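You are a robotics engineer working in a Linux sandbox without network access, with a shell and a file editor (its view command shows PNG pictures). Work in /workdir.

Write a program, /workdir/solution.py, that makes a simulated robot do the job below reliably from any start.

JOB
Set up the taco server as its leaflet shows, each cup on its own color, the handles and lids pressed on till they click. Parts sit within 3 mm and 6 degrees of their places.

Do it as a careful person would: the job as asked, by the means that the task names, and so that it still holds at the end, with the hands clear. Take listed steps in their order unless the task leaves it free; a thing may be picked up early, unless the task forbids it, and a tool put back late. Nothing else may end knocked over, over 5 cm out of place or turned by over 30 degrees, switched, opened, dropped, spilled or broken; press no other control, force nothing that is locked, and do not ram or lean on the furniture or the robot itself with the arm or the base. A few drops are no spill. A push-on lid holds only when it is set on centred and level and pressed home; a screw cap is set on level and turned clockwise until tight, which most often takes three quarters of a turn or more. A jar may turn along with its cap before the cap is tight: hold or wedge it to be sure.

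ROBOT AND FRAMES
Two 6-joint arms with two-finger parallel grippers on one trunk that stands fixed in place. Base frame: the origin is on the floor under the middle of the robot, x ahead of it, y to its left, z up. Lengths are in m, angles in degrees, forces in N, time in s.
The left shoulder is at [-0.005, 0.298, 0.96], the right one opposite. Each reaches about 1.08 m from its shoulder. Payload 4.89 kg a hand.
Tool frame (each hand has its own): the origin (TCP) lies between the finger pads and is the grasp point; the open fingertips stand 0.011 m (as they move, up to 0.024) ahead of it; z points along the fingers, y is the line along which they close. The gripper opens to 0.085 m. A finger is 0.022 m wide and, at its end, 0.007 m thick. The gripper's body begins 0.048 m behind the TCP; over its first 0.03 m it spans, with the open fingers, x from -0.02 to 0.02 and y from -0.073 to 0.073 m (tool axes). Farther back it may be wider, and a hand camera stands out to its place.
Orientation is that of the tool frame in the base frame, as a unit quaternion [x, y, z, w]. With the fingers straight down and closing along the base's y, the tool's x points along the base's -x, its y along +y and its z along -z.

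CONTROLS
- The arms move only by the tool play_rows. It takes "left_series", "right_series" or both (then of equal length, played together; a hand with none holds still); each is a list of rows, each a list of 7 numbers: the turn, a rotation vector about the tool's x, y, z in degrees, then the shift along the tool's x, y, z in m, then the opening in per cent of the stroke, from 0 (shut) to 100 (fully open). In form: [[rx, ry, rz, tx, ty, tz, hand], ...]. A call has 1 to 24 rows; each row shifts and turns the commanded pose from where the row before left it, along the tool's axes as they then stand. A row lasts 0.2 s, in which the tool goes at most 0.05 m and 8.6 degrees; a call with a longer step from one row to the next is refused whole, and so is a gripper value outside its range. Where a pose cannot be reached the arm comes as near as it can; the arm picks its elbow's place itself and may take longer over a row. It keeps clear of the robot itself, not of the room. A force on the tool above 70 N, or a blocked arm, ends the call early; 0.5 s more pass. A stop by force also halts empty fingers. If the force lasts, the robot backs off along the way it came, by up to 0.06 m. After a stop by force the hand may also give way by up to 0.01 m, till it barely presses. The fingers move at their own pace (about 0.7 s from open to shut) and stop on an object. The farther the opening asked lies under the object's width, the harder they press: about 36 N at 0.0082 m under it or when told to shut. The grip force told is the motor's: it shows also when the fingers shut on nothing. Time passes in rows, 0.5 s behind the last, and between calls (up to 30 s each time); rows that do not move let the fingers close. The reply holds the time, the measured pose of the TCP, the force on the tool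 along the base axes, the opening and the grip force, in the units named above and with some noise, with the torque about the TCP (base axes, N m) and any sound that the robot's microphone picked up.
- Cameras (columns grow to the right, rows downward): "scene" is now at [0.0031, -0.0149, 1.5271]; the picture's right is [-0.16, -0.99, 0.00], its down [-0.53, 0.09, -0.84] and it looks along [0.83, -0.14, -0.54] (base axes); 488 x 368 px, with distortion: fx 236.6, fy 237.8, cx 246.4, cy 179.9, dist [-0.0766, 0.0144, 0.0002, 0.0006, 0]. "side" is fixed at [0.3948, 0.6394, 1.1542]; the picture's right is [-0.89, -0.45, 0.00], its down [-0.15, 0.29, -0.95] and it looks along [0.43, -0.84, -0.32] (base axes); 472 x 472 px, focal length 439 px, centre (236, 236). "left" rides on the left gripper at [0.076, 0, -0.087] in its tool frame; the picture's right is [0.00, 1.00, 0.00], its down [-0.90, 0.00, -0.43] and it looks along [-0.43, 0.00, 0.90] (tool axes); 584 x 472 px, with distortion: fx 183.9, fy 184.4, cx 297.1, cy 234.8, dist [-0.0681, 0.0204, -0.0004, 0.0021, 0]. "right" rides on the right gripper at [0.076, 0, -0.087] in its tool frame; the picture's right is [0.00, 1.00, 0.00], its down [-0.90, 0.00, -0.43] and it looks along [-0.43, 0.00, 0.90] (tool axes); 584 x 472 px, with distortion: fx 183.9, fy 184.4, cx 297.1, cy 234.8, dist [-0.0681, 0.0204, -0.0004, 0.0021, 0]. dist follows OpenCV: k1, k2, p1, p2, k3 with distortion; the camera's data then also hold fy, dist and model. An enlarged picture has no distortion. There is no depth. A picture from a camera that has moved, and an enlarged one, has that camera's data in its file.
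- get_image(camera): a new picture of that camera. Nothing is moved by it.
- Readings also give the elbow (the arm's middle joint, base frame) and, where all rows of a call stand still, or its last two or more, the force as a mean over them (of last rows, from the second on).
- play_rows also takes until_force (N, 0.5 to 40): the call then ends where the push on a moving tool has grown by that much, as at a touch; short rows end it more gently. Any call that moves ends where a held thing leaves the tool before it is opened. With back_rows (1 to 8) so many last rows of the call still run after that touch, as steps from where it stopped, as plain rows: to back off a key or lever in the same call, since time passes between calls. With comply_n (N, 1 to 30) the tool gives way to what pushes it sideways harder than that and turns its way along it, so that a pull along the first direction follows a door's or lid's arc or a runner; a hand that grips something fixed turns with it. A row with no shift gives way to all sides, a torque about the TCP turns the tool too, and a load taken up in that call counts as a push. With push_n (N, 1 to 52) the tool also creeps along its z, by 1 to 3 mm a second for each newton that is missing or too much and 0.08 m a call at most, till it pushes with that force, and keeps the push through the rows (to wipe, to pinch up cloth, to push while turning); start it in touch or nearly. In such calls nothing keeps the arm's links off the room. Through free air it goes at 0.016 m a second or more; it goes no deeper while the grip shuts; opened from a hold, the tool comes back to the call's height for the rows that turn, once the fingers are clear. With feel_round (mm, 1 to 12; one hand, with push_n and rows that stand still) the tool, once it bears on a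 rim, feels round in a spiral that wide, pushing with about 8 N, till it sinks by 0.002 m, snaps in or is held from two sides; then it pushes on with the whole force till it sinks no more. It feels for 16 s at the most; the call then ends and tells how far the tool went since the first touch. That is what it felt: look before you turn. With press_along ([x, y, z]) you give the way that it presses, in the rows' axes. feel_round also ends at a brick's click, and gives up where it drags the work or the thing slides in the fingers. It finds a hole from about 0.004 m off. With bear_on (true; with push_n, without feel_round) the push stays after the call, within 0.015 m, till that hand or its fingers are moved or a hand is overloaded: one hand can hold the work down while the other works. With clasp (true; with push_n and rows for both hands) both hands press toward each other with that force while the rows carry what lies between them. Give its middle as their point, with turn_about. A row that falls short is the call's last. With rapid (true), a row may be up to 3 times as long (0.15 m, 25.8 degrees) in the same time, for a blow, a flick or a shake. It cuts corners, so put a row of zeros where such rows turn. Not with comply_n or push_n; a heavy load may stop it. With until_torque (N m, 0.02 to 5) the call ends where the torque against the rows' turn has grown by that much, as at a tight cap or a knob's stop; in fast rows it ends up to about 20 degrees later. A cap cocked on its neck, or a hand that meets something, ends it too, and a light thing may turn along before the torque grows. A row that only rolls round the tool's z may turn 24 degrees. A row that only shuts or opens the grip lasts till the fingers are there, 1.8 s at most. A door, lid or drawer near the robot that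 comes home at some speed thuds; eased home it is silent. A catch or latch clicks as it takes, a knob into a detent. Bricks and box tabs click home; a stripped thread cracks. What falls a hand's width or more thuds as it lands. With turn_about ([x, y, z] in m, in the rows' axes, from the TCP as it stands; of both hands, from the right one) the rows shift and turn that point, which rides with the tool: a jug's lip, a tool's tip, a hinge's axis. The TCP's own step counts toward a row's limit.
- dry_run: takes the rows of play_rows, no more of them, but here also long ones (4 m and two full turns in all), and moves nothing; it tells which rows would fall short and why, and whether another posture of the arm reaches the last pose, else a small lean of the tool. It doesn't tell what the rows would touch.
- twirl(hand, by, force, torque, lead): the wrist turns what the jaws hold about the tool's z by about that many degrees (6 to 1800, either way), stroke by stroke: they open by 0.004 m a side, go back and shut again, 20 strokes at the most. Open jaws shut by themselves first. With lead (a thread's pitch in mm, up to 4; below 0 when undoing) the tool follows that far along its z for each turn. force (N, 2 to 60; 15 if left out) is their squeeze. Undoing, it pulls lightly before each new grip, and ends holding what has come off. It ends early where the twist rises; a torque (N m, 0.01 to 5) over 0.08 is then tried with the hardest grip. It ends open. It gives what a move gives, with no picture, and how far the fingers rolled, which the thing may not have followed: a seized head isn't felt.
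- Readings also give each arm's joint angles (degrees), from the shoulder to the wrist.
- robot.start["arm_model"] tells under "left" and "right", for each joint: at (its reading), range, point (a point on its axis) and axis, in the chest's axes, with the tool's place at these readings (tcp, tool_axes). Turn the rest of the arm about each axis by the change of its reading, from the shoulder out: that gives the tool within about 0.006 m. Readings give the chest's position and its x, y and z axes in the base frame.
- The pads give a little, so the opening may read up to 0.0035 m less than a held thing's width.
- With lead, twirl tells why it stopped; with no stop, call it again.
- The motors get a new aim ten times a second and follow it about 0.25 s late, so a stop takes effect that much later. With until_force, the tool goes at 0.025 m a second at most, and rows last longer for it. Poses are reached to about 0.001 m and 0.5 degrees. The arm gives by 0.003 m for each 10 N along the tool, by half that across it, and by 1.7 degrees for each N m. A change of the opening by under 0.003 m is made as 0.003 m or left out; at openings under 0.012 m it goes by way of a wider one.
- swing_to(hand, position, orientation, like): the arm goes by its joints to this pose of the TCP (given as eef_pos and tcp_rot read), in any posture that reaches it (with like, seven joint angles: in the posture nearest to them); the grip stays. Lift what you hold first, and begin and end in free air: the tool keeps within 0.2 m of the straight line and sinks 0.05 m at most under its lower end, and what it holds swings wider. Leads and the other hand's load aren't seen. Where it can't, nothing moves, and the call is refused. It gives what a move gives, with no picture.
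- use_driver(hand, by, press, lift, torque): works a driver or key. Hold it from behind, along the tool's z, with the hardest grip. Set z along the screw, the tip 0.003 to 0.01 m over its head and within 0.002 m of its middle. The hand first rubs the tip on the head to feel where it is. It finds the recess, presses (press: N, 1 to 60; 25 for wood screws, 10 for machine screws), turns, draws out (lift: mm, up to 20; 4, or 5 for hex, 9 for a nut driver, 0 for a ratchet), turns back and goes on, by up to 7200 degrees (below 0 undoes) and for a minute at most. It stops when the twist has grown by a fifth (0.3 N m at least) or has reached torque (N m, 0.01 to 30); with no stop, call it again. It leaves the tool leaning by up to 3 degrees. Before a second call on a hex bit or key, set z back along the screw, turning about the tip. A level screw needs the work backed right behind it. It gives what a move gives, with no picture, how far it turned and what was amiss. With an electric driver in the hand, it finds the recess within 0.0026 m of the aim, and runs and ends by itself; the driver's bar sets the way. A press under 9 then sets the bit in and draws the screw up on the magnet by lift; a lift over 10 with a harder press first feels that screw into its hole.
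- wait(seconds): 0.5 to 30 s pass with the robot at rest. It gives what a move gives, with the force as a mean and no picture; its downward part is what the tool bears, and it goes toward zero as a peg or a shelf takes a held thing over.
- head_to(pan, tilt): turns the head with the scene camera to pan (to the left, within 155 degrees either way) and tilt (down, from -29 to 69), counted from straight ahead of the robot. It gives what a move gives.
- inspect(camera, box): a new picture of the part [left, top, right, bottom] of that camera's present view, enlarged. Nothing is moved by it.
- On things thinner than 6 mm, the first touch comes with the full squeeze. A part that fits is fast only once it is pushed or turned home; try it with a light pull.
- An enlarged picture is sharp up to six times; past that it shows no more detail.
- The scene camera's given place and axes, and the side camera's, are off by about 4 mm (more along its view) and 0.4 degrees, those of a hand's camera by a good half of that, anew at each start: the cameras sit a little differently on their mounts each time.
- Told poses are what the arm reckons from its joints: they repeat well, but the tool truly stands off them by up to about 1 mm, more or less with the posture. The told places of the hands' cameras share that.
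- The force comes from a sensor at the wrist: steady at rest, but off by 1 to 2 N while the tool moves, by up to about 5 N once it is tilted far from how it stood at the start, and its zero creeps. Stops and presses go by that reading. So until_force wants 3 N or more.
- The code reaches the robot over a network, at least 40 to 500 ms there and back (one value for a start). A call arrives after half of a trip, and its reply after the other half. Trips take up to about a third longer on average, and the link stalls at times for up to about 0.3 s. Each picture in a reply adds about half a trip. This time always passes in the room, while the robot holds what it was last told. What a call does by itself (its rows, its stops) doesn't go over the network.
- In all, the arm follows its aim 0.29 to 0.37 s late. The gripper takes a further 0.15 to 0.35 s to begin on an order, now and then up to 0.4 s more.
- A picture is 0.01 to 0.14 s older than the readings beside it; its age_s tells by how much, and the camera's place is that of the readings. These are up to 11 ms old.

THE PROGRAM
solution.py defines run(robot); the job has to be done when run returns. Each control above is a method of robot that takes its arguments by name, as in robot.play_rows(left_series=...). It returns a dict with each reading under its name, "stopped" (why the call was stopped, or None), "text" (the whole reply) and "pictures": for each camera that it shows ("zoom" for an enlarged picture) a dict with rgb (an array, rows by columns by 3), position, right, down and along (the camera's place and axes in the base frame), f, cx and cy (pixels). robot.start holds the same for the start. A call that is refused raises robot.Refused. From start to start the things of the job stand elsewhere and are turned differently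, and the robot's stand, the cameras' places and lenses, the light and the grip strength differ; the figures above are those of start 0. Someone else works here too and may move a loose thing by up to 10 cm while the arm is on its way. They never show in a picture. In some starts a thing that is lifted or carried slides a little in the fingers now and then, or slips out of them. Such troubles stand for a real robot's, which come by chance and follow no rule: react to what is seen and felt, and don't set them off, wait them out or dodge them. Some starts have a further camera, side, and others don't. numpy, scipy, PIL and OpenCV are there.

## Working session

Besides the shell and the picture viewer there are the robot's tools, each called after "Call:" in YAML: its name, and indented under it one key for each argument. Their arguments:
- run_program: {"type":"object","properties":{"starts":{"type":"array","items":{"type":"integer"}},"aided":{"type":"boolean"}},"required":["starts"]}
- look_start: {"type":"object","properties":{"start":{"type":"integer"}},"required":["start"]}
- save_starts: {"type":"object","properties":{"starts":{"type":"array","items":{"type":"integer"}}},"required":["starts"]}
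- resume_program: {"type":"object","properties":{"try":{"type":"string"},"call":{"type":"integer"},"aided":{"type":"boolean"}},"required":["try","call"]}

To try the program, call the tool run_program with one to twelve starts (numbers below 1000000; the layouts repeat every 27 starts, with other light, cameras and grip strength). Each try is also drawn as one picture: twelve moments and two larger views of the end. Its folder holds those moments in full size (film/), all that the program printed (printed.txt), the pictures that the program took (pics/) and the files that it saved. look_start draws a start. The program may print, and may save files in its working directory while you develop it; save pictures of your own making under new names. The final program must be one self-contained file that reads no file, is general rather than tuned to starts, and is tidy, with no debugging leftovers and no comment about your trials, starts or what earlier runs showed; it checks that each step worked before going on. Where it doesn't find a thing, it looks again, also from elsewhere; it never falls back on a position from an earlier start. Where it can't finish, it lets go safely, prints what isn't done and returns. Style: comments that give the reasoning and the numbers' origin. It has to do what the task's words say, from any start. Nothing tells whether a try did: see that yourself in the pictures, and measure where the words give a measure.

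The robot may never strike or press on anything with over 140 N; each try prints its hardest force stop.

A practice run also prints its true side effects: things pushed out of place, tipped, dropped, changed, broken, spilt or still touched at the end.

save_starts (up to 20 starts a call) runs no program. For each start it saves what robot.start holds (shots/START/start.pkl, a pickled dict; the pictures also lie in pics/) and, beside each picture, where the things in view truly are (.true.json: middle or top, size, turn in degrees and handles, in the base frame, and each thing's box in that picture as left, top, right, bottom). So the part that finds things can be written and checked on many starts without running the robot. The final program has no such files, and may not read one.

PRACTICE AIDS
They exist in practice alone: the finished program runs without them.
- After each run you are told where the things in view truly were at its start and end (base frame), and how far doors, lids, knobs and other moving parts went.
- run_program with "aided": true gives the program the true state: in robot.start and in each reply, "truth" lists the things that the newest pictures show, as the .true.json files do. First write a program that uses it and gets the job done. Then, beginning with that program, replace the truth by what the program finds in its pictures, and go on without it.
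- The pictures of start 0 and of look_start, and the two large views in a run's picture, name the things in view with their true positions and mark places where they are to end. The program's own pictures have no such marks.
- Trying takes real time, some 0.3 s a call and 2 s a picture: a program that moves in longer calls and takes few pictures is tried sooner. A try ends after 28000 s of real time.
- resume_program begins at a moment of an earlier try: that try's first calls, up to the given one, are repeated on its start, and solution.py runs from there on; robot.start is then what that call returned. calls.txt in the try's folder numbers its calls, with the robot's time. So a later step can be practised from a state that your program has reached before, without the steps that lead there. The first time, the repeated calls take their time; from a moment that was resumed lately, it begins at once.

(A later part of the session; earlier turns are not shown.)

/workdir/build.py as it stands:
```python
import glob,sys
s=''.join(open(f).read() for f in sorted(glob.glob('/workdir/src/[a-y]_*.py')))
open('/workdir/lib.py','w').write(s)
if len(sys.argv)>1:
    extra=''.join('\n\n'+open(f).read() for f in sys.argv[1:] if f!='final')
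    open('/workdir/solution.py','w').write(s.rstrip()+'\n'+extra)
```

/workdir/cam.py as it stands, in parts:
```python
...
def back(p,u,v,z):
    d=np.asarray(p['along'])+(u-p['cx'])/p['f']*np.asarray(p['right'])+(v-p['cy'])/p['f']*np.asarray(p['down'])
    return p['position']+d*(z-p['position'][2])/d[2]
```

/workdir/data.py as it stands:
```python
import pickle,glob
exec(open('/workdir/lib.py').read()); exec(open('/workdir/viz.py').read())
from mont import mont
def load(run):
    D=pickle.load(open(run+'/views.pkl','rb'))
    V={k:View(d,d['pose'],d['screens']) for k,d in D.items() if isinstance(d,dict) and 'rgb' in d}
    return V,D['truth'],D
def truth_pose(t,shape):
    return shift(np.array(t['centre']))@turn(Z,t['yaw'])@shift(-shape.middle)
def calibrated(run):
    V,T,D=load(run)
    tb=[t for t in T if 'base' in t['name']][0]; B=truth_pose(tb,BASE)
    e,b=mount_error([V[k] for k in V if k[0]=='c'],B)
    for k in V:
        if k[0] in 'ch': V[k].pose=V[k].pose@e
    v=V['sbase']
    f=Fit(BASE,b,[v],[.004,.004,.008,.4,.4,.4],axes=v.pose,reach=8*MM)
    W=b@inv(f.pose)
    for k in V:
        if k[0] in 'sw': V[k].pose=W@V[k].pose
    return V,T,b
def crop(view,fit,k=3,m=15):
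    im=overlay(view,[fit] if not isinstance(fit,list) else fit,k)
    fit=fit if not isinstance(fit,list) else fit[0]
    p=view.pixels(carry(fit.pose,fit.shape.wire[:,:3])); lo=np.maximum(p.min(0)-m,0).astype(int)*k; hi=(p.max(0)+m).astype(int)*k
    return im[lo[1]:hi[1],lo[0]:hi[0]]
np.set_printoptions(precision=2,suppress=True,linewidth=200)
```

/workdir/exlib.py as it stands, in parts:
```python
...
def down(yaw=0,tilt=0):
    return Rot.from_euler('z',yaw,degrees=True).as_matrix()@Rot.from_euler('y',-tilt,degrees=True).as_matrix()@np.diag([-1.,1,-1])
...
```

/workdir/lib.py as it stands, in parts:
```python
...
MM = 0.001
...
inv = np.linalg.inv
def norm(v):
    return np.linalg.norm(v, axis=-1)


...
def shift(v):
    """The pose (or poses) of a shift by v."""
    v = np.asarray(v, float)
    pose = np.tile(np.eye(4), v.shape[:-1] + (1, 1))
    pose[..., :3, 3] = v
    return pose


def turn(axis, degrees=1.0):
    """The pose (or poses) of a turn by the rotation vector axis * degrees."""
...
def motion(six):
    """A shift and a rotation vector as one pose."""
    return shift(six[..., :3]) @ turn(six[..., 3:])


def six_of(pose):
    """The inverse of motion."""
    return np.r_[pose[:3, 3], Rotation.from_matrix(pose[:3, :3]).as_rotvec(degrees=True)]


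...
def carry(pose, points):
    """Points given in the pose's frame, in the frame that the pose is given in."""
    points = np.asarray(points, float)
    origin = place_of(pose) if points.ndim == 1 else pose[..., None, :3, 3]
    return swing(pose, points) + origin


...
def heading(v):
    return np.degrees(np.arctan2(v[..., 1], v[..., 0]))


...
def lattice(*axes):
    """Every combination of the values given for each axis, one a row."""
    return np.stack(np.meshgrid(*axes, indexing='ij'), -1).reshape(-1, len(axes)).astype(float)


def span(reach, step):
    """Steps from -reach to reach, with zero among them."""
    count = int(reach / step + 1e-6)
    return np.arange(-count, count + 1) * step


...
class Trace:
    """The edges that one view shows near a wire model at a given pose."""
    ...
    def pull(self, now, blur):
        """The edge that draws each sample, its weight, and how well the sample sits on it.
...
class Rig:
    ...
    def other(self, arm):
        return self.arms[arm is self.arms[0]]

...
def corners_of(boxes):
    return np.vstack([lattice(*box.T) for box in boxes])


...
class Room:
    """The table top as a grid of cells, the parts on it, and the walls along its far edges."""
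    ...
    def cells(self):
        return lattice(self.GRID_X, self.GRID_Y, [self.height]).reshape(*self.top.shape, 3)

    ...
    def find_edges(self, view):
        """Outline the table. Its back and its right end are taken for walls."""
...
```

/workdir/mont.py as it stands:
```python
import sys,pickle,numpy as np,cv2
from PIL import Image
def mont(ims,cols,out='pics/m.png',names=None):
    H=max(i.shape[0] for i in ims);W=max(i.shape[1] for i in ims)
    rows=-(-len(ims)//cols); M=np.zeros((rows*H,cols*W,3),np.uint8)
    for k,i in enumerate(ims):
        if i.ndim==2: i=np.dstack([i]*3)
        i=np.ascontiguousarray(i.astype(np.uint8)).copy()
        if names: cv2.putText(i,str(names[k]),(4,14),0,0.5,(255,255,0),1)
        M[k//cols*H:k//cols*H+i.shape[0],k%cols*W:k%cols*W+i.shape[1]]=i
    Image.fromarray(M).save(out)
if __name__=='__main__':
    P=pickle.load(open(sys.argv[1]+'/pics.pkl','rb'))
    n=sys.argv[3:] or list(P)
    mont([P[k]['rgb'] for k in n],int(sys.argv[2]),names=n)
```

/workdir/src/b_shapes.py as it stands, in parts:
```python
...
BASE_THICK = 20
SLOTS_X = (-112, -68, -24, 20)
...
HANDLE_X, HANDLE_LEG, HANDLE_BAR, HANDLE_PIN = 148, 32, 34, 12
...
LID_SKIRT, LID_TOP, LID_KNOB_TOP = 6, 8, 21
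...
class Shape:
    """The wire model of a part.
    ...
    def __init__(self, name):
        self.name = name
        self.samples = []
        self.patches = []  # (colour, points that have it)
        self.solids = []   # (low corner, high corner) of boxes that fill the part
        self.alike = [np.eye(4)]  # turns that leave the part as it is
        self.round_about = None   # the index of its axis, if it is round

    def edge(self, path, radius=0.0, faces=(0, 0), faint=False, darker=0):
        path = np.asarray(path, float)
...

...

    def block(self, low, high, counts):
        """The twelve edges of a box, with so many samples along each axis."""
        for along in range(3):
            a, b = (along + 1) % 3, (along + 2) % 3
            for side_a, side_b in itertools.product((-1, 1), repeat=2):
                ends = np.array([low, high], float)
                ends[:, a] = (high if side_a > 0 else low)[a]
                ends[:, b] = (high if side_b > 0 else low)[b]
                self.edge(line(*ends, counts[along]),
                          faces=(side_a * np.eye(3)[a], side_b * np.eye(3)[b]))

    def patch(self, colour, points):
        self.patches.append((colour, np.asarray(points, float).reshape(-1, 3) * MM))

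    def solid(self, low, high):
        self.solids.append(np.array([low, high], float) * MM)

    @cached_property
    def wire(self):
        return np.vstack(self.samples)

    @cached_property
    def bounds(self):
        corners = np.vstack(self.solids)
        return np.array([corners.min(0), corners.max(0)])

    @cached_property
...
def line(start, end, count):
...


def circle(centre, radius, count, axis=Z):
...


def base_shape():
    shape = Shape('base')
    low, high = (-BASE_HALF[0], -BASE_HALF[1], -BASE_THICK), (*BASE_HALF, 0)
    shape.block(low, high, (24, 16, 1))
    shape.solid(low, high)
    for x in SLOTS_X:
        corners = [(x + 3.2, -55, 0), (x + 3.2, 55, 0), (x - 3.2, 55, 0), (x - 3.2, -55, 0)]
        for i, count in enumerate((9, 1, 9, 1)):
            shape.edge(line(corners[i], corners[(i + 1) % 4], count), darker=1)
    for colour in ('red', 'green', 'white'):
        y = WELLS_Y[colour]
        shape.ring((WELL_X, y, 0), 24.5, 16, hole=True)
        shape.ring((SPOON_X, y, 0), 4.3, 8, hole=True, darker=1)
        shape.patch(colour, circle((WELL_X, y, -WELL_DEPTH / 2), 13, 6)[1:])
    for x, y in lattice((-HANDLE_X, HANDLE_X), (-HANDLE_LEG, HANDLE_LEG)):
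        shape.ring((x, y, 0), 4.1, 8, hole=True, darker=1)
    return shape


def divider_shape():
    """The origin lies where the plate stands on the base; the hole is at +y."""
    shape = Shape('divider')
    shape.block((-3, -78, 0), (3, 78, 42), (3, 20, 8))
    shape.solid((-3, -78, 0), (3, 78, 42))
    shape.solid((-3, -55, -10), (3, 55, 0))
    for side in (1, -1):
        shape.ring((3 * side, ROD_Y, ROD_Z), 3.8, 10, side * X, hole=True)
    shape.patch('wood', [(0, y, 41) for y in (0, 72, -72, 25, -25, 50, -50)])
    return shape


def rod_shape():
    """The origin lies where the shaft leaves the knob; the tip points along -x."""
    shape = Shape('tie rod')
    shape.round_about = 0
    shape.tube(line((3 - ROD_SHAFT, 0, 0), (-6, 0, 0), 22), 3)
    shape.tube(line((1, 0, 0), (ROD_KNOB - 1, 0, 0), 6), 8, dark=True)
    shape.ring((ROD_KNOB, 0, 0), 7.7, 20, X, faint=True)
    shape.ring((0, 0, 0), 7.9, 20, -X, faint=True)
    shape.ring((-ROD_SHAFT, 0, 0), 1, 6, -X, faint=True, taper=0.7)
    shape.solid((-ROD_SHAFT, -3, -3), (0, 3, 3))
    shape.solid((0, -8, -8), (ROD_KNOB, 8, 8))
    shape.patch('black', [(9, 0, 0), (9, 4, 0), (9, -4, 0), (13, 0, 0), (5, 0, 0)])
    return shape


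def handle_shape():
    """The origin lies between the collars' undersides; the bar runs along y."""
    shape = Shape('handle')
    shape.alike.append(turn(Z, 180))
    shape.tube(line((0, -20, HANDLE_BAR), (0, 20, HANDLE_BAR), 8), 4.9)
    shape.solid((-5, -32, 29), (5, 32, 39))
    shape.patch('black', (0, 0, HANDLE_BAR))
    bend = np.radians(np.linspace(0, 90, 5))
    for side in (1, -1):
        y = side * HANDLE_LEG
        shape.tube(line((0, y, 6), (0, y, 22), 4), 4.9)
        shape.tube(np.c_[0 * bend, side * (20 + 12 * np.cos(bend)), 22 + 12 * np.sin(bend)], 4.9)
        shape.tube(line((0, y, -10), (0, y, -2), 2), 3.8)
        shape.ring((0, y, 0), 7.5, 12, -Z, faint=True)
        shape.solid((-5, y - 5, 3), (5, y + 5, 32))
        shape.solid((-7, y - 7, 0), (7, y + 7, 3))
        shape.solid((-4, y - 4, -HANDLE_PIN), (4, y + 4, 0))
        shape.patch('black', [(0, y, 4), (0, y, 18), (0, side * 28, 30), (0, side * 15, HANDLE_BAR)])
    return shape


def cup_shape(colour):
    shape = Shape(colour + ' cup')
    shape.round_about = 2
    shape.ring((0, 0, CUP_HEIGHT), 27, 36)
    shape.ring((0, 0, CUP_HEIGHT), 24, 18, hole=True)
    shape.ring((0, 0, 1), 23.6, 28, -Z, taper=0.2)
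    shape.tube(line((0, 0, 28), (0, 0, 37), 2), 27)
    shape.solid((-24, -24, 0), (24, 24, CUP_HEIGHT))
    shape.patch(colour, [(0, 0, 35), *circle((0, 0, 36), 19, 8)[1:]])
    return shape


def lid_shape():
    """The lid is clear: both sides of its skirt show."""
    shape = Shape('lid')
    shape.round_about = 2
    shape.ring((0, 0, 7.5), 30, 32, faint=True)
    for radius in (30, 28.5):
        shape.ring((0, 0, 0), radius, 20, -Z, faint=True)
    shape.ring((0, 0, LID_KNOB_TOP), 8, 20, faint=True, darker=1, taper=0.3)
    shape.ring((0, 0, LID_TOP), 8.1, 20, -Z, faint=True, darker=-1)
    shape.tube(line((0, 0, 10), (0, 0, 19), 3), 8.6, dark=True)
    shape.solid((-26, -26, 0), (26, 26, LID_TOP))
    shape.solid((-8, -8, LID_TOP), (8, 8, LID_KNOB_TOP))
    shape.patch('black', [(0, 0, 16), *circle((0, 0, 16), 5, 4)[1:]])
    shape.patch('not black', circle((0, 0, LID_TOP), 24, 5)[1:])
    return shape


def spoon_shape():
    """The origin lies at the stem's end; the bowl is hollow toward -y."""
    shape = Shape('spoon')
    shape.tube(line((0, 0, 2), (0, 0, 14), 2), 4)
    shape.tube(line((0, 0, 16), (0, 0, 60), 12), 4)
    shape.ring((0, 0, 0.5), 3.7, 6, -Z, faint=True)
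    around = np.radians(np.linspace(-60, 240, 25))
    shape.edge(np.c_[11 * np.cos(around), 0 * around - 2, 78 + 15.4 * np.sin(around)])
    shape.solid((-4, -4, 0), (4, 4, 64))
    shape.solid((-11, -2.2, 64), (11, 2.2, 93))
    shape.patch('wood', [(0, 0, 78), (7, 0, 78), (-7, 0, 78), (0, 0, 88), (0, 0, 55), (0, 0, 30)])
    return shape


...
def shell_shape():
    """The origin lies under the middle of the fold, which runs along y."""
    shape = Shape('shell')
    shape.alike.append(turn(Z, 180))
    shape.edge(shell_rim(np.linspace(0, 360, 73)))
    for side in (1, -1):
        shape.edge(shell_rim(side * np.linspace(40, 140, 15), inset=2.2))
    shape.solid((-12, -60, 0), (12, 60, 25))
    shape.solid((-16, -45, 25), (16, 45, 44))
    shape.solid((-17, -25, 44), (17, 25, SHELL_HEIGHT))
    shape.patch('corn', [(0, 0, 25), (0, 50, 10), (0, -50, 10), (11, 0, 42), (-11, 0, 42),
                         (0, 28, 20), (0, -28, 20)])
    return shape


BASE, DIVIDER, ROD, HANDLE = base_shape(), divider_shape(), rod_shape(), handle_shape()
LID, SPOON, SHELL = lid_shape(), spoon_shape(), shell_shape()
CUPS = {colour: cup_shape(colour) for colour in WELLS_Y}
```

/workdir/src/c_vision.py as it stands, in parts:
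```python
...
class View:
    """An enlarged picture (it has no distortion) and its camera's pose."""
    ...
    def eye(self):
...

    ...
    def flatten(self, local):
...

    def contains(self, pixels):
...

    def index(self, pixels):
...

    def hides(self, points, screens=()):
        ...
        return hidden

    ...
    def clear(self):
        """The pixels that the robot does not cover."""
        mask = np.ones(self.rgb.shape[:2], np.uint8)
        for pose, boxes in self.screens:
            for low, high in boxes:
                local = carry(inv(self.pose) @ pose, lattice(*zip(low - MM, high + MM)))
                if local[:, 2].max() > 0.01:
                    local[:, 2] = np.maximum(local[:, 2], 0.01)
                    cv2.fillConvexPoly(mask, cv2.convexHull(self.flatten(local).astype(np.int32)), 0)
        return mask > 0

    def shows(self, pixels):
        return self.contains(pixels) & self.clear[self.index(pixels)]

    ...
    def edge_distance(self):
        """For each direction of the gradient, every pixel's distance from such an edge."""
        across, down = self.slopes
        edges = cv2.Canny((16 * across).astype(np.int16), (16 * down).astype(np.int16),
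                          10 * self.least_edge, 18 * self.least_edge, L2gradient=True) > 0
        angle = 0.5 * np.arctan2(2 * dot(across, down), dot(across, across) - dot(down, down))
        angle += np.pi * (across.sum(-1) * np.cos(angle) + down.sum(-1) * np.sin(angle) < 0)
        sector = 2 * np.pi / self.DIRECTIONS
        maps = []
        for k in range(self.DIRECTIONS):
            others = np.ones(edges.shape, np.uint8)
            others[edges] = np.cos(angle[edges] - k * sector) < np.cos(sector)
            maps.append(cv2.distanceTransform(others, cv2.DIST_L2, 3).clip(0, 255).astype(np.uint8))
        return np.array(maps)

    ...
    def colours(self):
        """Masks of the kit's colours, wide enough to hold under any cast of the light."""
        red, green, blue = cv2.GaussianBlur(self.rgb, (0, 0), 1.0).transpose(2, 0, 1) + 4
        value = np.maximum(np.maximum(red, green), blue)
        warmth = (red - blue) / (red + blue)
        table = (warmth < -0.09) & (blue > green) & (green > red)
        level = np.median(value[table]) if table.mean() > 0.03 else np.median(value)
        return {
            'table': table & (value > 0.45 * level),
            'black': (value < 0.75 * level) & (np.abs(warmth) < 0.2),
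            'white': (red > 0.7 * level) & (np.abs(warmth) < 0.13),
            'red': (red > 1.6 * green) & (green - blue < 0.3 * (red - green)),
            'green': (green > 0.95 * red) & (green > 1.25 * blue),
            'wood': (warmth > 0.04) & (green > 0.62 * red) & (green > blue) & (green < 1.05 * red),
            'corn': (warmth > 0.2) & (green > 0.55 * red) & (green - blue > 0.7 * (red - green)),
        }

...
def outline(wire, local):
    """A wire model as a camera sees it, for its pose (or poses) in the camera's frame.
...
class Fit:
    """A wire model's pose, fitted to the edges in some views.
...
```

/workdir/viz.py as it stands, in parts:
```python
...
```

```bash
cd /workdir; python3 - <<'E'
p='src/b_shapes.py'; s=open(p).read()
def rep(a,b):
    global s
    assert s.count(a)==1,a
    s=s.replace(a,b)
rep("""        self.alike = [np.eye(4)]""","""        self.rests = []    # the poses in which it comes to rest over the table top
        self.alike = [np.eye(4)]""")
rep("""    @cached_property
    def wire(self):""","""    def rest(self, height, axis=Z, degrees=0):
        self.rests.append(shift(Z * height * MM) @ turn(axis, degrees))

    @cached_property
    def wire(self):""")
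rep("""    shape.solid(low, high)
    for x in SLOTS_X:""","""    shape.solid(low, high)
    shape.rest(BASE_THICK)
    for x in SLOTS_X:""")
rep("""    shape.patch('wood', [(0, y, 41) for y in (0, 72, -72, 25, -25, 50, -50)])
""","""    shape.patch('wood', [(0, y, 40) for y in (0, 72, -72, 25, -25, 50, -50)])
    shape.rest(14)  # in its holder
""")
rep("""(13, 0, 0), (5, 0, 0)])
""","""(13, 0, 0), (5, 0, 0)])
    shape.rest(26)  # on its holder
    shape.rest(8, -Y, 2)
""")
rep("""(0, side * 15, HANDLE_BAR)])
""","""(0, side * 15, HANDLE_BAR)])
    shape.rest(18)  # in its holder
    shape.rest(HANDLE_PIN)
    shape.rest(7.5, Y, 95)
""")
rep("""19, 8)[1:]])
""","""19, 8)[1:]])
    shape.rest(0)
""")
rep("""    shape.patch('not black', circle((0, 0, LID_TOP), 24, 5)[1:])
""","""    shape.patch('not black', circle((0, 0, LID_TOP), 24, 5)[1:])
    shape.rest(0)
""")
rep("""(0, 0, 55), (0, 0, 30)])
""","""(0, 0, 55), (0, 0, 30)])
    shape.rest(3)  # in its holder
""")
rep("""                         (0, 28, 20), (0, -28, 20)])
    return shape
""","""                         (0, 28, 20), (0, -28, 20)])
    shape.rest(8)  # in its rack
    shape.rest(0)
    return shape


def leaflet_shape():
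    \"\"\"An A3 sheet that leans back. It is only there to be kept clear of.\"\"\"
    shape = Shape('leaflet')
    shape.polygon([(0, -210, 0), (0, 210, 0), (0, 210, 297), (0, -210, 297)], (28, 20, 28, 20))
    shape.solid((0, -210, 0), (2, 210, 297))
    shape.patch('white', lattice([0], (0, -140, 140), (150, 40, 260)))
    shape.rest(0, Y, 30)
    return shape
""")
rep("""        for i, count in enumerate((9, 1, 9, 1)):
            shape.edge(line(corners[i], corners[(i + 1) % 4], count), darker=1)
""","""        shape.polygon(corners, (9, 1, 9, 1), darker=1)
""")
rep("""    def block(self""","""    def polygon(self, corners, counts, **traits):
        for start, end, count in zip(corners, corners[1:] + corners[:1], counts):
            self.edge(line(start, end, count), **traits)

    def block(self""")
rep("LID, SPOON, SHELL = lid_shape(), spoon_shape(), shell_shape()","LID, SPOON, SHELL, LEAFLET = lid_shape(), spoon_shape(), shell_shape(), leaflet_shape()")
open(p,'w').write(s)
p='src/c_vision.py'; s=open(p).read()
rep("""        angle = 0.5 * np.arctan2""","""        strength = np.hypot(norm(across), norm(down))
        edges &= strength > 0.4 * ndimage.maximum_filter(strength, 5)
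        angle = 0.5 * np.arctan2""")
rep("""        return {
            'table': table & (value > 0.45 * level),
            'black': (value < 0.75 * level) & (np.abs(warmth) < 0.2),
""","""        black = (value < 0.75 * level) & (np.abs(warmth) < 0.2)
        return {
            'table': table & (value > 0.45 * level),
            'black': black,
            'not black': ~black,
""")
open(p,'w').write(s)
E
cat > src/d_search.py <<'E'
# --------------------------------------------------------------------------
# Finding parts in pictures
# --------------------------------------------------------------------------

def colour_match(shape, poses, views):
    """For each of many poses, the share of the part's colour patches that the views confirm."""
    right, seen = np.zeros((2, len(poses)))
    middles = carry(poses, shape.middle)
    for view in views:
        near = view.contains(view.pixels(middles))
        for colour, points in shape.patches:
            pixels = view.pixels(carry(poses[near], points))
            shown = view.shows(pixels)
            seen[near] += shown.sum(-1)
            right[near] += (shown & view.colours[colour][view.index(pixels)]).sum(-1)
    return right / np.maximum(seen, 1)


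def edge_match(shape, poses, views, tolerance, samples=60):
    """For each of many poses, the share of the wire model that lies near a matching edge."""
    wire = shape.wire[np.linspace(0, len(shape.wire) - 1, samples).astype(int)]
    hits, seen = np.zeros((2, len(poses)))
    middles = carry(poses, shape.middle)
    for view in views:
        near = view.contains(view.pixels(middles))
        if not near.any():
            continue
        points, side, facing = outline(wire, inv(view.pose) @ poses[near])
        pixels = view.flatten(points)
        shown = facing & view.shows(pixels)
        sector = np.rint(heading(side) / 360 * View.DIRECTIONS).astype(int)
        rising, falling = [view.edge_distance[((sector + k) % View.DIRECTIONS, *view.index(pixels))]
                           for k in (0, View.DIRECTIONS // 2)]
        distance = np.minimum(np.where(wire[:, 14] > 0, 255, rising),
                              np.where(wire[:, 14] < 0, 255, falling))
        spread = np.maximum(tolerance * view.f / np.maximum(points[..., 2], 0.01), 1)
        hits[near] += (shown * np.exp(-0.5 * (distance / spread) ** 2)).sum(-1)
        seen[near] += shown.sum(-1)
    # A pose is not borne out by hiding most of the part.
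    return hits / (seen + 0.2 * samples)


def home_in(shape, poses, views, spread, axes=None, tries=400):
    """The best match near some poses, by ever narrower scatters round the best so far.

    spread holds six widths (three shifts, three turns) along the given axes.
    """
    chance = np.random.default_rng(0)
    axes = shift(carry(poses[0], shape.middle)) if axes is None else axes
    spread = np.asarray(spread, float)
    width = max(spread[:3].max(), np.radians(spread[3:].max()) * shape.radius)
    for share in (1, 0.6, 0.35, 0.2):
        scatter = axes @ motion(chance.normal(size=(tries, 6)) * spread * share) @ inv(axes)
        poses = np.concatenate([poses, scatter @ poses[chance.integers(len(poses), size=tries)]])
        match = edge_match(shape, poses, views, max(0.5 * width * share, 0.8 * MM))
        poses = poses[np.argsort(-match)[:tries // 40]]
    return poses[0]


def distinct(poses, shape, count):
    """The first few of the poses, leaving out those close to an earlier one."""
    ends = carry(poses, corners_of([shape.bounds]) if shape.round_about != 2 else [shape.middle])
    chosen, left = [], np.ones(len(poses), bool)
    while left.any() and len(chosen) < count:
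        chosen.append(np.argmax(left))
        apart = norm(ends[:, :, None] - ends[chosen[-1]]).min(-1).max(-1)
        left &= apart > max(14 * MM, 0.2 * shape.radius)
    return poses[chosen]


def candidates(shape, views, places, count):
    """Poses in which the part may be resting at one of the places, the likeliest first."""
    # Poses are tried so close together that no edge is more than this from one of them.
    tolerance = max(3 * MM, 0.03 * shape.radius)
    yaws = np.arange(0, 360, min(np.degrees(2.5 * tolerance / shape.radius), 20))
    yaws = yaws[:1] if shape.round_about == 2 else yaws
    colour, (anchor, *_) = shape.patches[0]
    spot = Shape('spot')
    spot.patch(colour, (0, 0, 0))
    spot.solid((0, 0, 0), (0, 0, 0))
    poses = []
    for rest in shape.rests:
        over = carry(rest, anchor)
        seeds = shift(places + over * Z)
        seeds = seeds[colour_match(spot, seeds, views) > 0.6]
        seeds = np.random.default_rng(0).permutation(seeds)[:100000 // len(yaws)]
        poses.append((seeds[:, None] @ turn(Z, yaws) @ shift(-over) @ rest).reshape(-1, 4, 4))
    poses = np.concatenate(poses)
    colours = colour_match(shape, poses, views)
    poses, colours = poses[colours > 0.6], colours[colours > 0.6]
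    for samples, kept in ((20, 4000), (70, 1500)):
        best = np.argsort(-colours * edge_match(shape, poses, views, tolerance, samples))[:kept]
        poses, colours = poses[best], colours[best]
    return distinct(poses, shape, count), tolerance


def find(shape, views, places, count, screens=()):
    """Fits of up to count such parts, resting at some of the places, the clearest first."""
    poses, tolerance = candidates(shape, views, places, 2 * count + 8)
    swivel = np.degrees(tolerance / shape.radius)
    fits = []
    for pose in poses:
        near = [view for view in views if view.contains(view.pixels(carry(pose, shape.middle)))]
        pose = home_in(shape, pose[None], near, [tolerance, tolerance, 0, 0, 0, swivel], tries=160)
        fit = Fit(shape, pose, near, [tolerance, tolerance, 2 * MM, 2, 2, 5], reach=0.6 * tolerance,
                  screens=screens)
        fit.score *= colour_match(shape, fit.pose[None], near)[0]
        fits.append(fit)
    found = []
    for fit in sorted(fits, key=lambda fit: -fit.score):
        if not any(overlap(shape, fit.pose, other.pose) for other in found):
            found.append(fit)
    return found


def overlap(shape, first, second):
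    """Would two such parts take up the same room?"""
    inside = carry(inv(first) @ second, shape.wire[:, :3])
    margin = max(4 * MM, 0.1 * shape.radius)
    return ((inside > shape.bounds[0] - margin) & (inside < shape.bounds[1] + margin)).all(1).mean() > 0.15


E
python3 build.py; cat > t13.py <<'E'
from data import *
import sys,time
KIT=[(LEAFLET,2,'leaf'),(BASE,1,'base'),(DIVIDER,4,'div'),(SHELL,3,'shell'),(SPOON,3,'spoon'),(CUPS['red'],1,'salsa'),(CUPS['green'],1,'guac'),(CUPS['white'],1,'sour'),(ROD,1,'rod'),(HANDLE,2,'handle'),(LID,3,'lid')]
for run in sys.argv[1:]:
    V,T,b=calibrated(run); room=Room(None,b[2,3]-.02); room.find_edges(V['wide'])
    views=[V[k] for k in V if k[0] in 'sh' and k!='sbase']; print(run); out=[]
    for sh,n,nm in KIT:
        t=time.time(); F=find(sh,[V['wide']] if sh is LEAFLET else views,room.cells[room.top],n)
        err=[min([norm(carry(f.pose,sh.middle)-t_['centre'])*1e3 for f in F[:n]]+[999]) for t_ in T if nm in t_['name']]
        print('  %-9s'%sh.name,np.array([f.score for f in F[:n]]),'|',np.array([f.score for f in F[n:n+2]]),'err',np.array(err).round(1),'%.1fs'%(time.time()-t), [six_of(f.pose)[3:].round() for f in F[:2]] if sh is LEAFLET else '')
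        out+=[(sh.name,f.pose) for f in F[:n]]
    pickle.dump(out,open(run+'/found.pkl','wb'))
E
python3 t13.py runs/010_start0 runs/013_start2
```

```text
runs/010_start0
  leaflet   [0.78 0.42] | [0.36] err [] 1.0s [array([-0., 30.,  1.]), array([  43.,    3., -167.])]
  base      [0.88] | [0.09 0.04] err [1.3] 2.8s 
  divider   [0.69 0.68 0.61 0.47] | [0.35 0.29] err [ 0.8  0.1 14.4  0.9] 4.4s 
  shell     [0.83 0.73 0.67] | [0.23 0.19] err [0.8 1.2 1.2] 4.9s 
  spoon     [0.73 0.64 0.46] | [0.35 0.33] err [ 4.6  1.5 36.2] 3.7s 
  red cup   [0.71] | [0.16] err [1.3] 0.9s 
  green cup [0.57] | [0.09] err [1.1] 1.2s 
  white cup [0.82] | [0.2 0.2] err [1.4] 1.5s 
  tie rod   [0.45] | [0.29 0.28] err [2.6] 4.3s 
  handle    [0.44 0.41] | [0.17 0.11] err [4.5] 3.1s 
  lid       [0.77 0.76 0.72] | [0.17 0.15] err [] 1.3s 
runs/013_start2
  leaflet   [0.76 0.59] | [0.5  0.39] err [] 0.9s [array([-0., 30.,  1.]), array([-1., 30.,  1.])]
  base      [0.83] | [0.08 0.04] err [0.4] 2.7s 
  divider   [0.65 0.6  0.55 0.52] | [0.32 0.31] err [13.5  8.6  0.6  0.6] 4.0s 
  shell     [0.78 0.73 0.72] | [0.23] err [1.7 1.6 0.9] 6.7s 
  spoon     [0.73 0.63 0.59] | [0.39 0.34] err [1.8 5.6 1.8] 3.7s 
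  red cup   [0.69] | [0.13 0.09] err [0.7] 1.3s 
  green cup [0.83] | [0.15 0.09] err [0.4] 0.6s 
  white cup [0.81] | [0.19 0.19] err [0.9] 1.3s 
  tie rod   [0.45] | [0.36 0.35] err [1.5] 4.9s 
  handle    [0.64 0.24] | [0.21] err [71.3] 3.2s 
  lid       [0.75 0.73 0.73] | [0.27 0.18] err [] 1.3s 
```

```bash
cd /workdir; cat >> viz.py <<'E'
def crops(shape,pose,views,n=5,size=300):
    c=carry(pose,shape.middle); out=[]
    near=[v for v in views if v.contains(v.pixels(c))]
    for v in near[-n:]:
        tr=Trace(shape,pose,v,2*MM); h=tr.pull(np.zeros(len(tr.points)),.6*MM)[2]
        k=size/(2.8*shape.radius*tr.scale); p=v.pixels(c)
        M=np.array([[k,0,size/2-k*p[0]],[0,k,size/2-k*p[1]]])
        im=cv2.warpAffine(v.rgb.astype(np.uint8),M,(size,size),flags=cv2.INTER_CUBIC)
        for q,a in zip(tr.pixels@M[:,:2].T+M[:,2],h): cv2.circle(im,(int(q[0]*16),int(q[1]*16)),14,(0,255,0) if a>.5 else (255,0,255),-1,cv2.LINE_AA,4)
        cv2.putText(im,'%.2f c%.2f'%(h.mean() if len(h) else 0,colour_match(shape,pose[None],[v])[0]),(3,size-5),0,.45,(255,255,0))
        out.append(im)
    return out+[np.zeros((size,size,3),np.uint8)]*(n-len(out))
E
cat > t14.py <<'E'
from data import *
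ims=[]
for run in ['runs/013_start2','runs/013_start11','runs/013_start9','runs/010_start0']:
    V,T,b=calibrated(run); views=[V[k] for k in V if k[0] in 'sh' and k!='sbase']
    t=[t for t in T if 'handle' in t['name']][0]
    P=shift(t['centre'])@turn(Z,t['yaw'])@turn(Y,95)@shift(-HANDLE.middle)
    f=Fit(HANDLE,P,views,[.002,.002,.001,1,1,2],reach=1.5*MM)
    ims+=crops(HANDLE,f.pose,views)
f=Fit(SPOON,shift([.948,-.419,.7435])@turn(Z,-90),views,[.002,.002,.001,1,1,2],reach=1.5*MM); ims+=crops(SPOON,f.pose,views)
mont(ims,5)
E
python3 t14.py
```

```text
(no output)
```

View /workdir/pics/m.png

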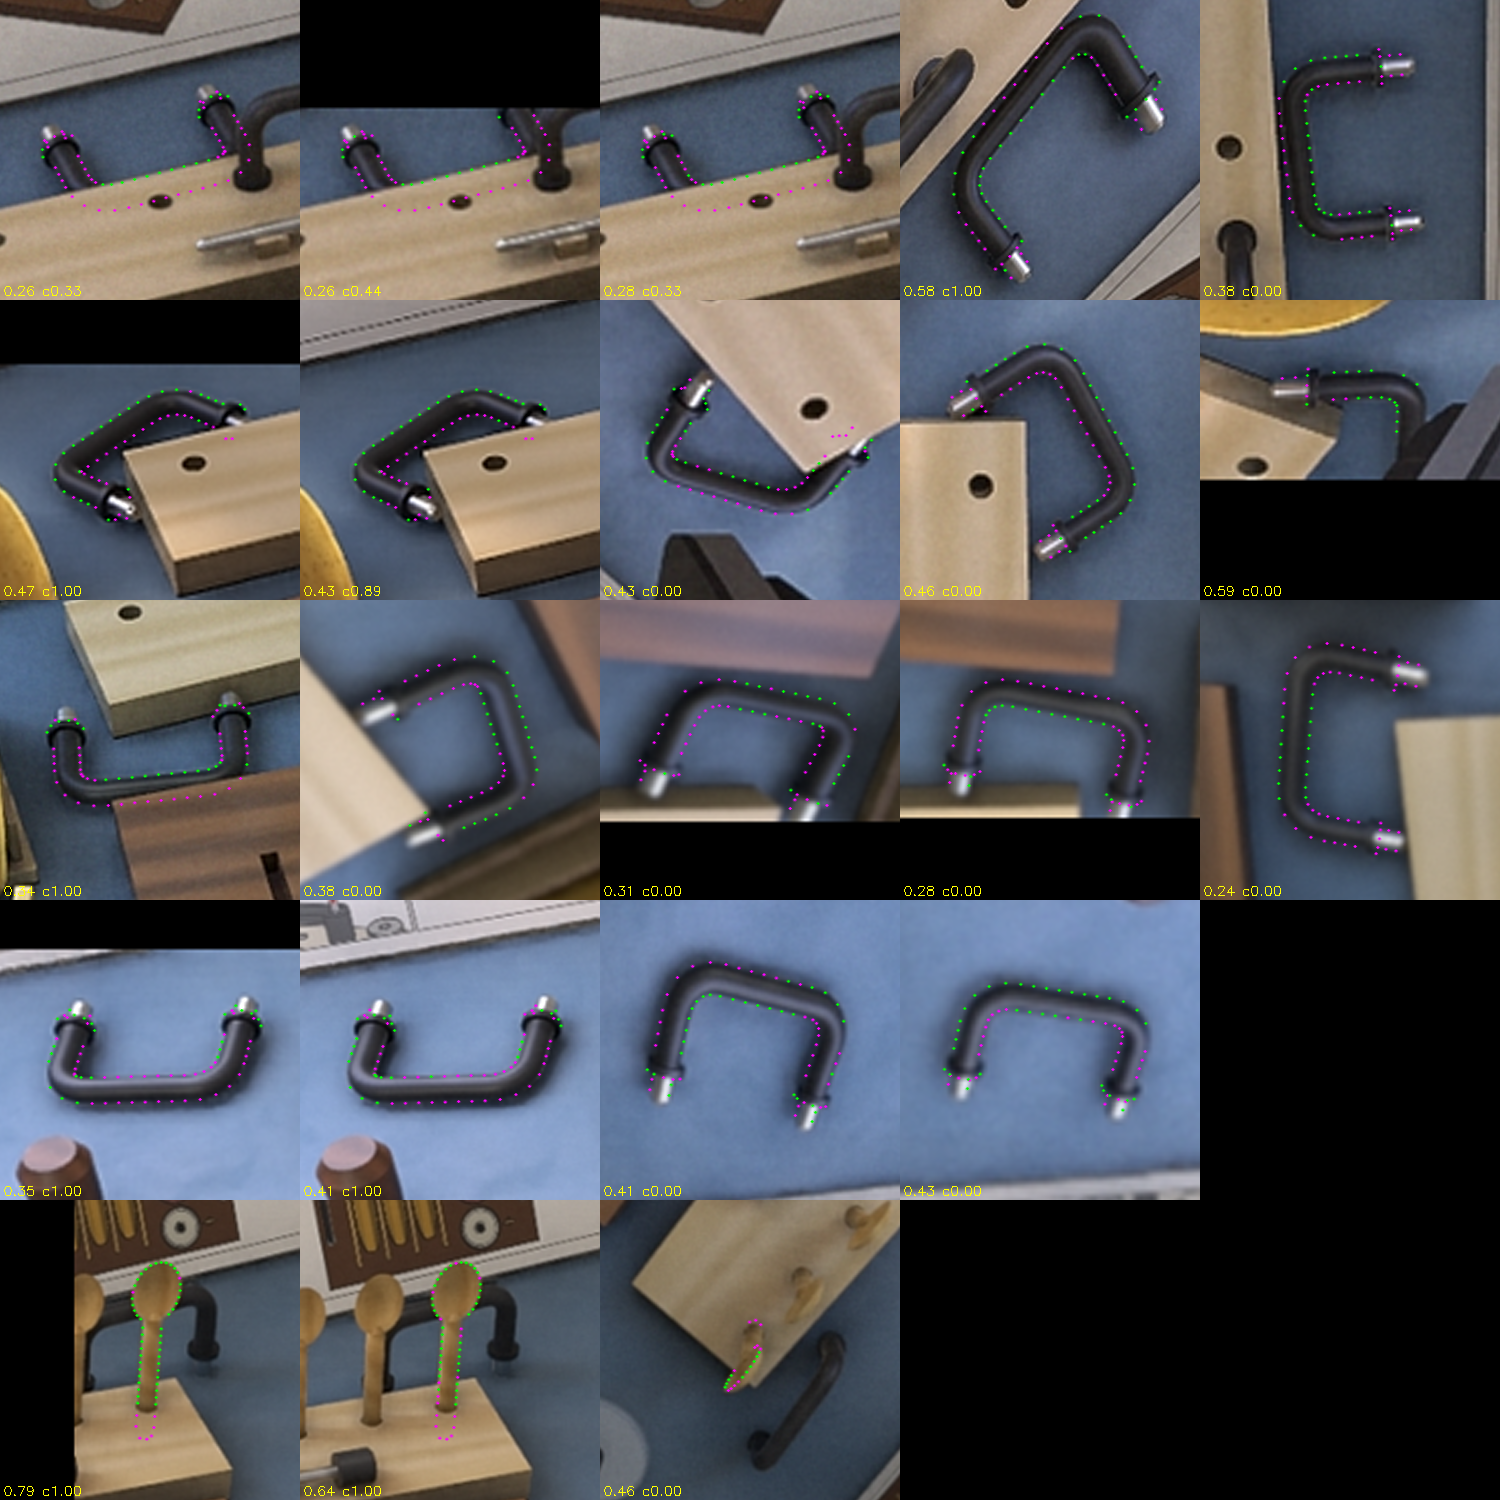

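```bash
cd /workdir; cat > ed.py <<'E'
class Ed:
    def __init__(s,p): s.p='/workdir/src/'+p; s.s=open(s.p).read()
    def __enter__(s): return s
    def __exit__(s,t,*a):
        if t is None: open(s.p,'w').write(s.s)
    def rep(s,a,b):
        assert s.s.count(a)==1,(s.s.count(a),a)
        s.s=s.s.replace(a,b)
    def block(s,start,end,new):
        assert s.s.count(start)==1,(s.s.count(start),start)
        a=s.s.index(start); b=s.s.index(end,a+1) if end else len(s.s); s.s=s.s[:a]+new+s.s[b:]
E
python3 - <<'E'
from ed import Ed
with Ed('c_vision.py') as e:
    e.block("        mask = np.ones(self.rgb.shape[:2], np.uint8)","    def shows",'''        across, down = [np.arange(2, size, 5) for size in self.size]
        rays = np.c_[(lattice(across, down) - self.centre) / self.f, np.ones(across.size * down.size)]
        hidden = self.hides(carry(self.pose, 2 * rays)).reshape(across.size, down.size).T
        return cv2.resize(hidden.astype(np.float32), self.size) == 0

''')
with Ed('b_shapes.py') as e:
    e.rep("    shape.rest(18)  # in its holder\n","    shape.patch('not black', [(0, 0, 12), (0, 0, 50), (0, 48, 20), (0, -48, 20)])\n    shape.rest(18)  # in its holder\n")
    e.rep("    shape.rest(26)  # on its holder\n","    shape.patch('steel', line((-20, 0, 0), (-140, 0, 0), 6))\n    shape.rest(26)  # on its holder\n")
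    e.rep("""    shape.polygon([(0, -210, 0), (0, 210, 0), (0, 210, 297), (0, -210, 297)], (28, 20, 28, 20))
""","""    shape.polygon([(0, -210, 0), (0, 210, 0), (0, 210, 297), (0, -210, 297)], (28, 20, 28, 20),
                  faces=(-X, -X))
""")
with Ed('c_vision.py') as e:
    e.rep("            'red': (red","            'steel': np.abs(warmth) < 0.1,\n            'red': (red")
with Ed('d_search.py') as e:
    e.rep("""        pose = home_in(shape, pose[None], near, [tolerance, tolerance, 0, 0, 0, swivel], tries=160)
        fit = Fit(shape, pose, near, [tolerance, tolerance, 2 * MM, 2, 2, 5], reach=0.6 * tolerance,
                  screens=screens)
""","""        pose = home_in(shape, pose[None], near, [tolerance, tolerance, 0, 0, 0, swivel], tries=160)
        slack = [tolerance, tolerance, 2 * MM, 2, 2, 5]
        fit = Fit(shape, pose, near, slack, reach=0.6 * tolerance, screens=screens)
        if fit.score > 0.25:
            fit = Fit(shape, slid_home(shape, fit.pose, near), near, slack, reach=2 * MM,
                      screens=screens)
""")
    e.rep("def distinct(",'''def slid_home(shape, pose, views):
    """A long part's sides match wherever it lies along them: find where its ends match too."""
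    length = np.eye(3)[np.argmax(np.diff(shape.bounds, axis=0)[0, :2])]
    poses = pose @ shift(span(0.5 * shape.radius, 0.5 * MM)[:, None] * length)
    return poses[np.argmax(edge_match(shape, poses, views, 1 * MM, len(shape.wire)))]


def distinct(''')
E
python3 build.py; (python3 t13.py runs/010_start0 runs/013_start{2,9,11} > o1.txt &  python3 t13.py runs/013_start{1,7,13,17} > o2.txt; wait); cat o1.txt o2.txt | grep -v "cup\|base"
```

```text
runs/010_start0
  leaflet   [0.78 0.59] | [0.53] err [] 1.4s [array([-0., 30.,  1.]), array([-3., 30.,  4.])]
  divider   [0.69 0.69 0.66 0.61] | [0.32 0.28] err [0.8 0.1 0.4 0.9] 7.9s 
  shell     [0.82 0.77 0.69] | [] err [0.6 1.2 1.4] 9.4s 
  spoon     [0.72 0.61 0.4 ] | [0.39 0.35] err [ 1.5  5.4 37.6] 5.0s 
  tie rod   [0.33] | [0.26 0.23] err [552.2] 6.4s 
  handle    [0.48 0.45] | [0.43 0.2 ] err [276.8] 5.4s 
  lid       [0.76 0.73 0.73] | [0.22 0.18] err [] 1.6s 
runs/013_start2
  leaflet   [0.78 0.6 ] | [0.59 0.46] err [] 1.4s [array([-0., 30.,  1.]), array([-2., 30.,  0.])]
  divider   [0.71 0.68 0.64 0.63] | [0.3  0.28] err [0.8 0.6 0.5 0.6] 7.1s 
  shell     [0.78 0.73 0.72] | [0.24 0.21] err [1.8 1.6 1. ] 10.8s 
  spoon     [0.72 0.72 0.63] | [0.45 0.39] err [1.8 1.7 1.9] 4.8s 
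  tie rod   [0.68] | [0.37 0.32] err [627.1] 5.5s 
  handle    [0.63 0.2 ] | [0.18 0.17] err [78.4] 4.6s 
  lid       [0.75 0.75 0.71] | [0.3  0.17] err [] 1.6s 
runs/013_start9
  leaflet   [0.74 0.58] | [0.29] err [] 1.2s [array([ 1., 30.,  5.]), array([-1., 30., -0.])]
  divider   [0.6  0.6  0.59 0.59] | [0.16] err [1.1 0.7 0.6 0.4] 6.5s 
  shell     [0.79 0.68 0.65] | [] err [1.  1.  0.8] 9.0s 
  spoon     [0.71 0.67 0.5 ] | [0.4 0.4] err [4.  0.9 1.9] 5.4s 
  tie rod   [0.77] | [0.42 0.24] err [649.6] 5.3s 
  handle    [0.63 0.32] | [0.3 0.3] err [163.2] 5.8s 
  lid       [0.74 0.71 0.64] | [0.22 0.21] err [] 2.3s 
runs/013_start11
  leaflet   [0.68 0.55] | [0.28] err [] 1.2s [array([ 1., 30.,  5.]), array([-0., 30., -3.])]
  divider   [0.7  0.69 0.6  0.51] | [0.27 0.22] err [ 1.5 35.1  1.2  1. ] 7.5s 
  shell     [0.8  0.75 0.71] | [0.27 0.19] err [1.2 0.9 1. ] 9.8s 
  spoon     [0.72 0.72 0.71] | [0.64 0.51] err [1.4 1.4 1.5] 4.9s 
  tie rod   [0.38] | [0.36 0.33] err [1.4] 5.6s 
  handle    [0.75 0.49] | [0.4 0.2] err [148.2] 4.7s 
  lid       [0.8  0.76 0.72] | [0.2 0.2] err [] 1.4s 
runs/013_start1
  leaflet   [0.79 0.63] | [0.62] err [] 1.4s [array([ 0., 30.,  2.]), array([-1., 29., -2.])]
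  divider   [0.66 0.65 0.65 0.59] | [0.25] err [1.7 1.1 1.  1.7] 7.6s 
  shell     [0.77 0.74 0.71] | [] err [2.3 1.3 2.4] 7.5s 
  spoon     [0.74 0.69 0.67] | [0.4  0.36] err [4.3 1.  1.5] 5.4s 
  tie rod   [0.57] | [0.53 0.39] err [664.4] 6.9s 
  handle    [0.72 0.36] | [0.34 0.27] err [2.1] 6.5s 
  lid       [0.73 0.68 0.64] | [0.27 0.18] err [] 1.9s 
runs/013_start7
  leaflet   [0.7  0.58] | [0.31] err [] 1.3s [array([-0., 30., -0.]), array([-2., 30.,  1.])]
  divider   [0.73 0.69 0.67 0.65] | [] err [0.9 0.9 0.2 0.2] 7.4s 
  shell     [0.82 0.74 0.67] | [] err [1.8 0.8 1.1] 8.7s 
  spoon     [0.71 0.7  0.65] | [0.43 0.33] err [0.6 0.5 0.9] 5.2s 
  tie rod   [0.76] | [0.46 0.37] err [665.4] 5.3s 
  handle    [0.76 0.46] | [0.43 0.24] err [1.1] 6.1s 
  lid       [0.75 0.62 0.61] | [0.28 0.19] err [] 2.0s 
runs/013_start13
  leaflet   [0.78 0.58] | [0.32] err [] 1.6s [array([-0., 30.,  1.]), array([ 0., 30., -7.])]
  divider   [0.75 0.66 0.65 0.64] | [0.3  0.29] err [1.2 2.4 0.9 0.6] 6.6s 
  shell     [0.72 0.7  0.69] | [] err [0.7 0.7 1.3] 9.0s 
  spoon     [0.73 0.65 0.59] | [0.45 0.37] err [4.3 4.8 0.9] 4.9s 
  tie rod   [0.76] | [0.33 0.27] err [646.1] 5.2s 
  handle    [0.68 0.63] | [0.25 0.23] err [0.8] 5.2s 
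  lid       [0.81 0.74 0.72] | [0.16 0.14] err [] 1.9s 
runs/013_start17
  leaflet   [0.63 0.52] | [0.27] err [] 1.0s [array([-0., 30.,  1.]), array([-1., 30., -3.])]
  divider   [0.77 0.76 0.66 0.62] | [] err [0.5 0.9 0.5 0.6] 7.2s 
  shell     [0.76 0.73 0.6 ] | [] err [1.3 1.2 0.4] 9.8s 
  spoon     [0.77 0.59 0.59] | [0.39 0.37] err [0.9 5.2 2.3] 5.0s 
  tie rod   [0.44] | [0.34 0.31] err [0.8] 5.8s 
  handle    [0.47 0.33] | [0.29] err [1.] 6.3s 
  lid       [0.77 0.76 0.7 ] | [0.21 0.16] err [] 1.9s 
```

```bash
cd /workdir; cat > t15.py <<'E'
from data import *
import sys
ims=[]
for a in sys.argv[1:]:
    n,name,i=a.split(':'); run=glob.glob(f'runs/01[03]_start{n}')[0]
    V,T,b=calibrated(run); views=[V[k] for k in V if k[0] in 'sh' and k!='sbase']
    sh=eval(name); P=[p for k,p in pickle.load(open(run+'/found.pkl','rb')) if k==sh.name][int(i)]
    print(a,six_of(P)); ims+=crops(sh,P,views,3,250)
mont(ims,6)
E
python3 t15.py 2:ROD:0 0:ROD:0 0:HANDLE:0 0:HANDLE:1 11:HANDLE:1 9:HANDLE:1 0:SPOON:2 11:DIVIDER:3
```

```text
2:ROD:0 [ 1.01  0.34  0.75  0.01 -0.01 90.38]
0:ROD:0 [ 1.02  0.32  0.76  3.57 -3.75 87.6 ]
0:HANDLE:0 [  0.95   0.54   0.76   0.45   0.12 -29.28]
0:HANDLE:1 [  0.85   0.43   0.75  73.09  72.72 -66.08]
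11:HANDLE:1 [   0.85    0.33    0.75 -131.55    2.35  121.31]
9:HANDLE:1 [  1.03   0.33   0.76  -0.11   0.43 -21.61]
0:SPOON:2 [ 1.27 -0.34  0.74 -2.48 -0.04  3.93]
11:DIVIDER:3 [ 1.28 -0.17  0.75 -1.77  2.7  86.07]
```

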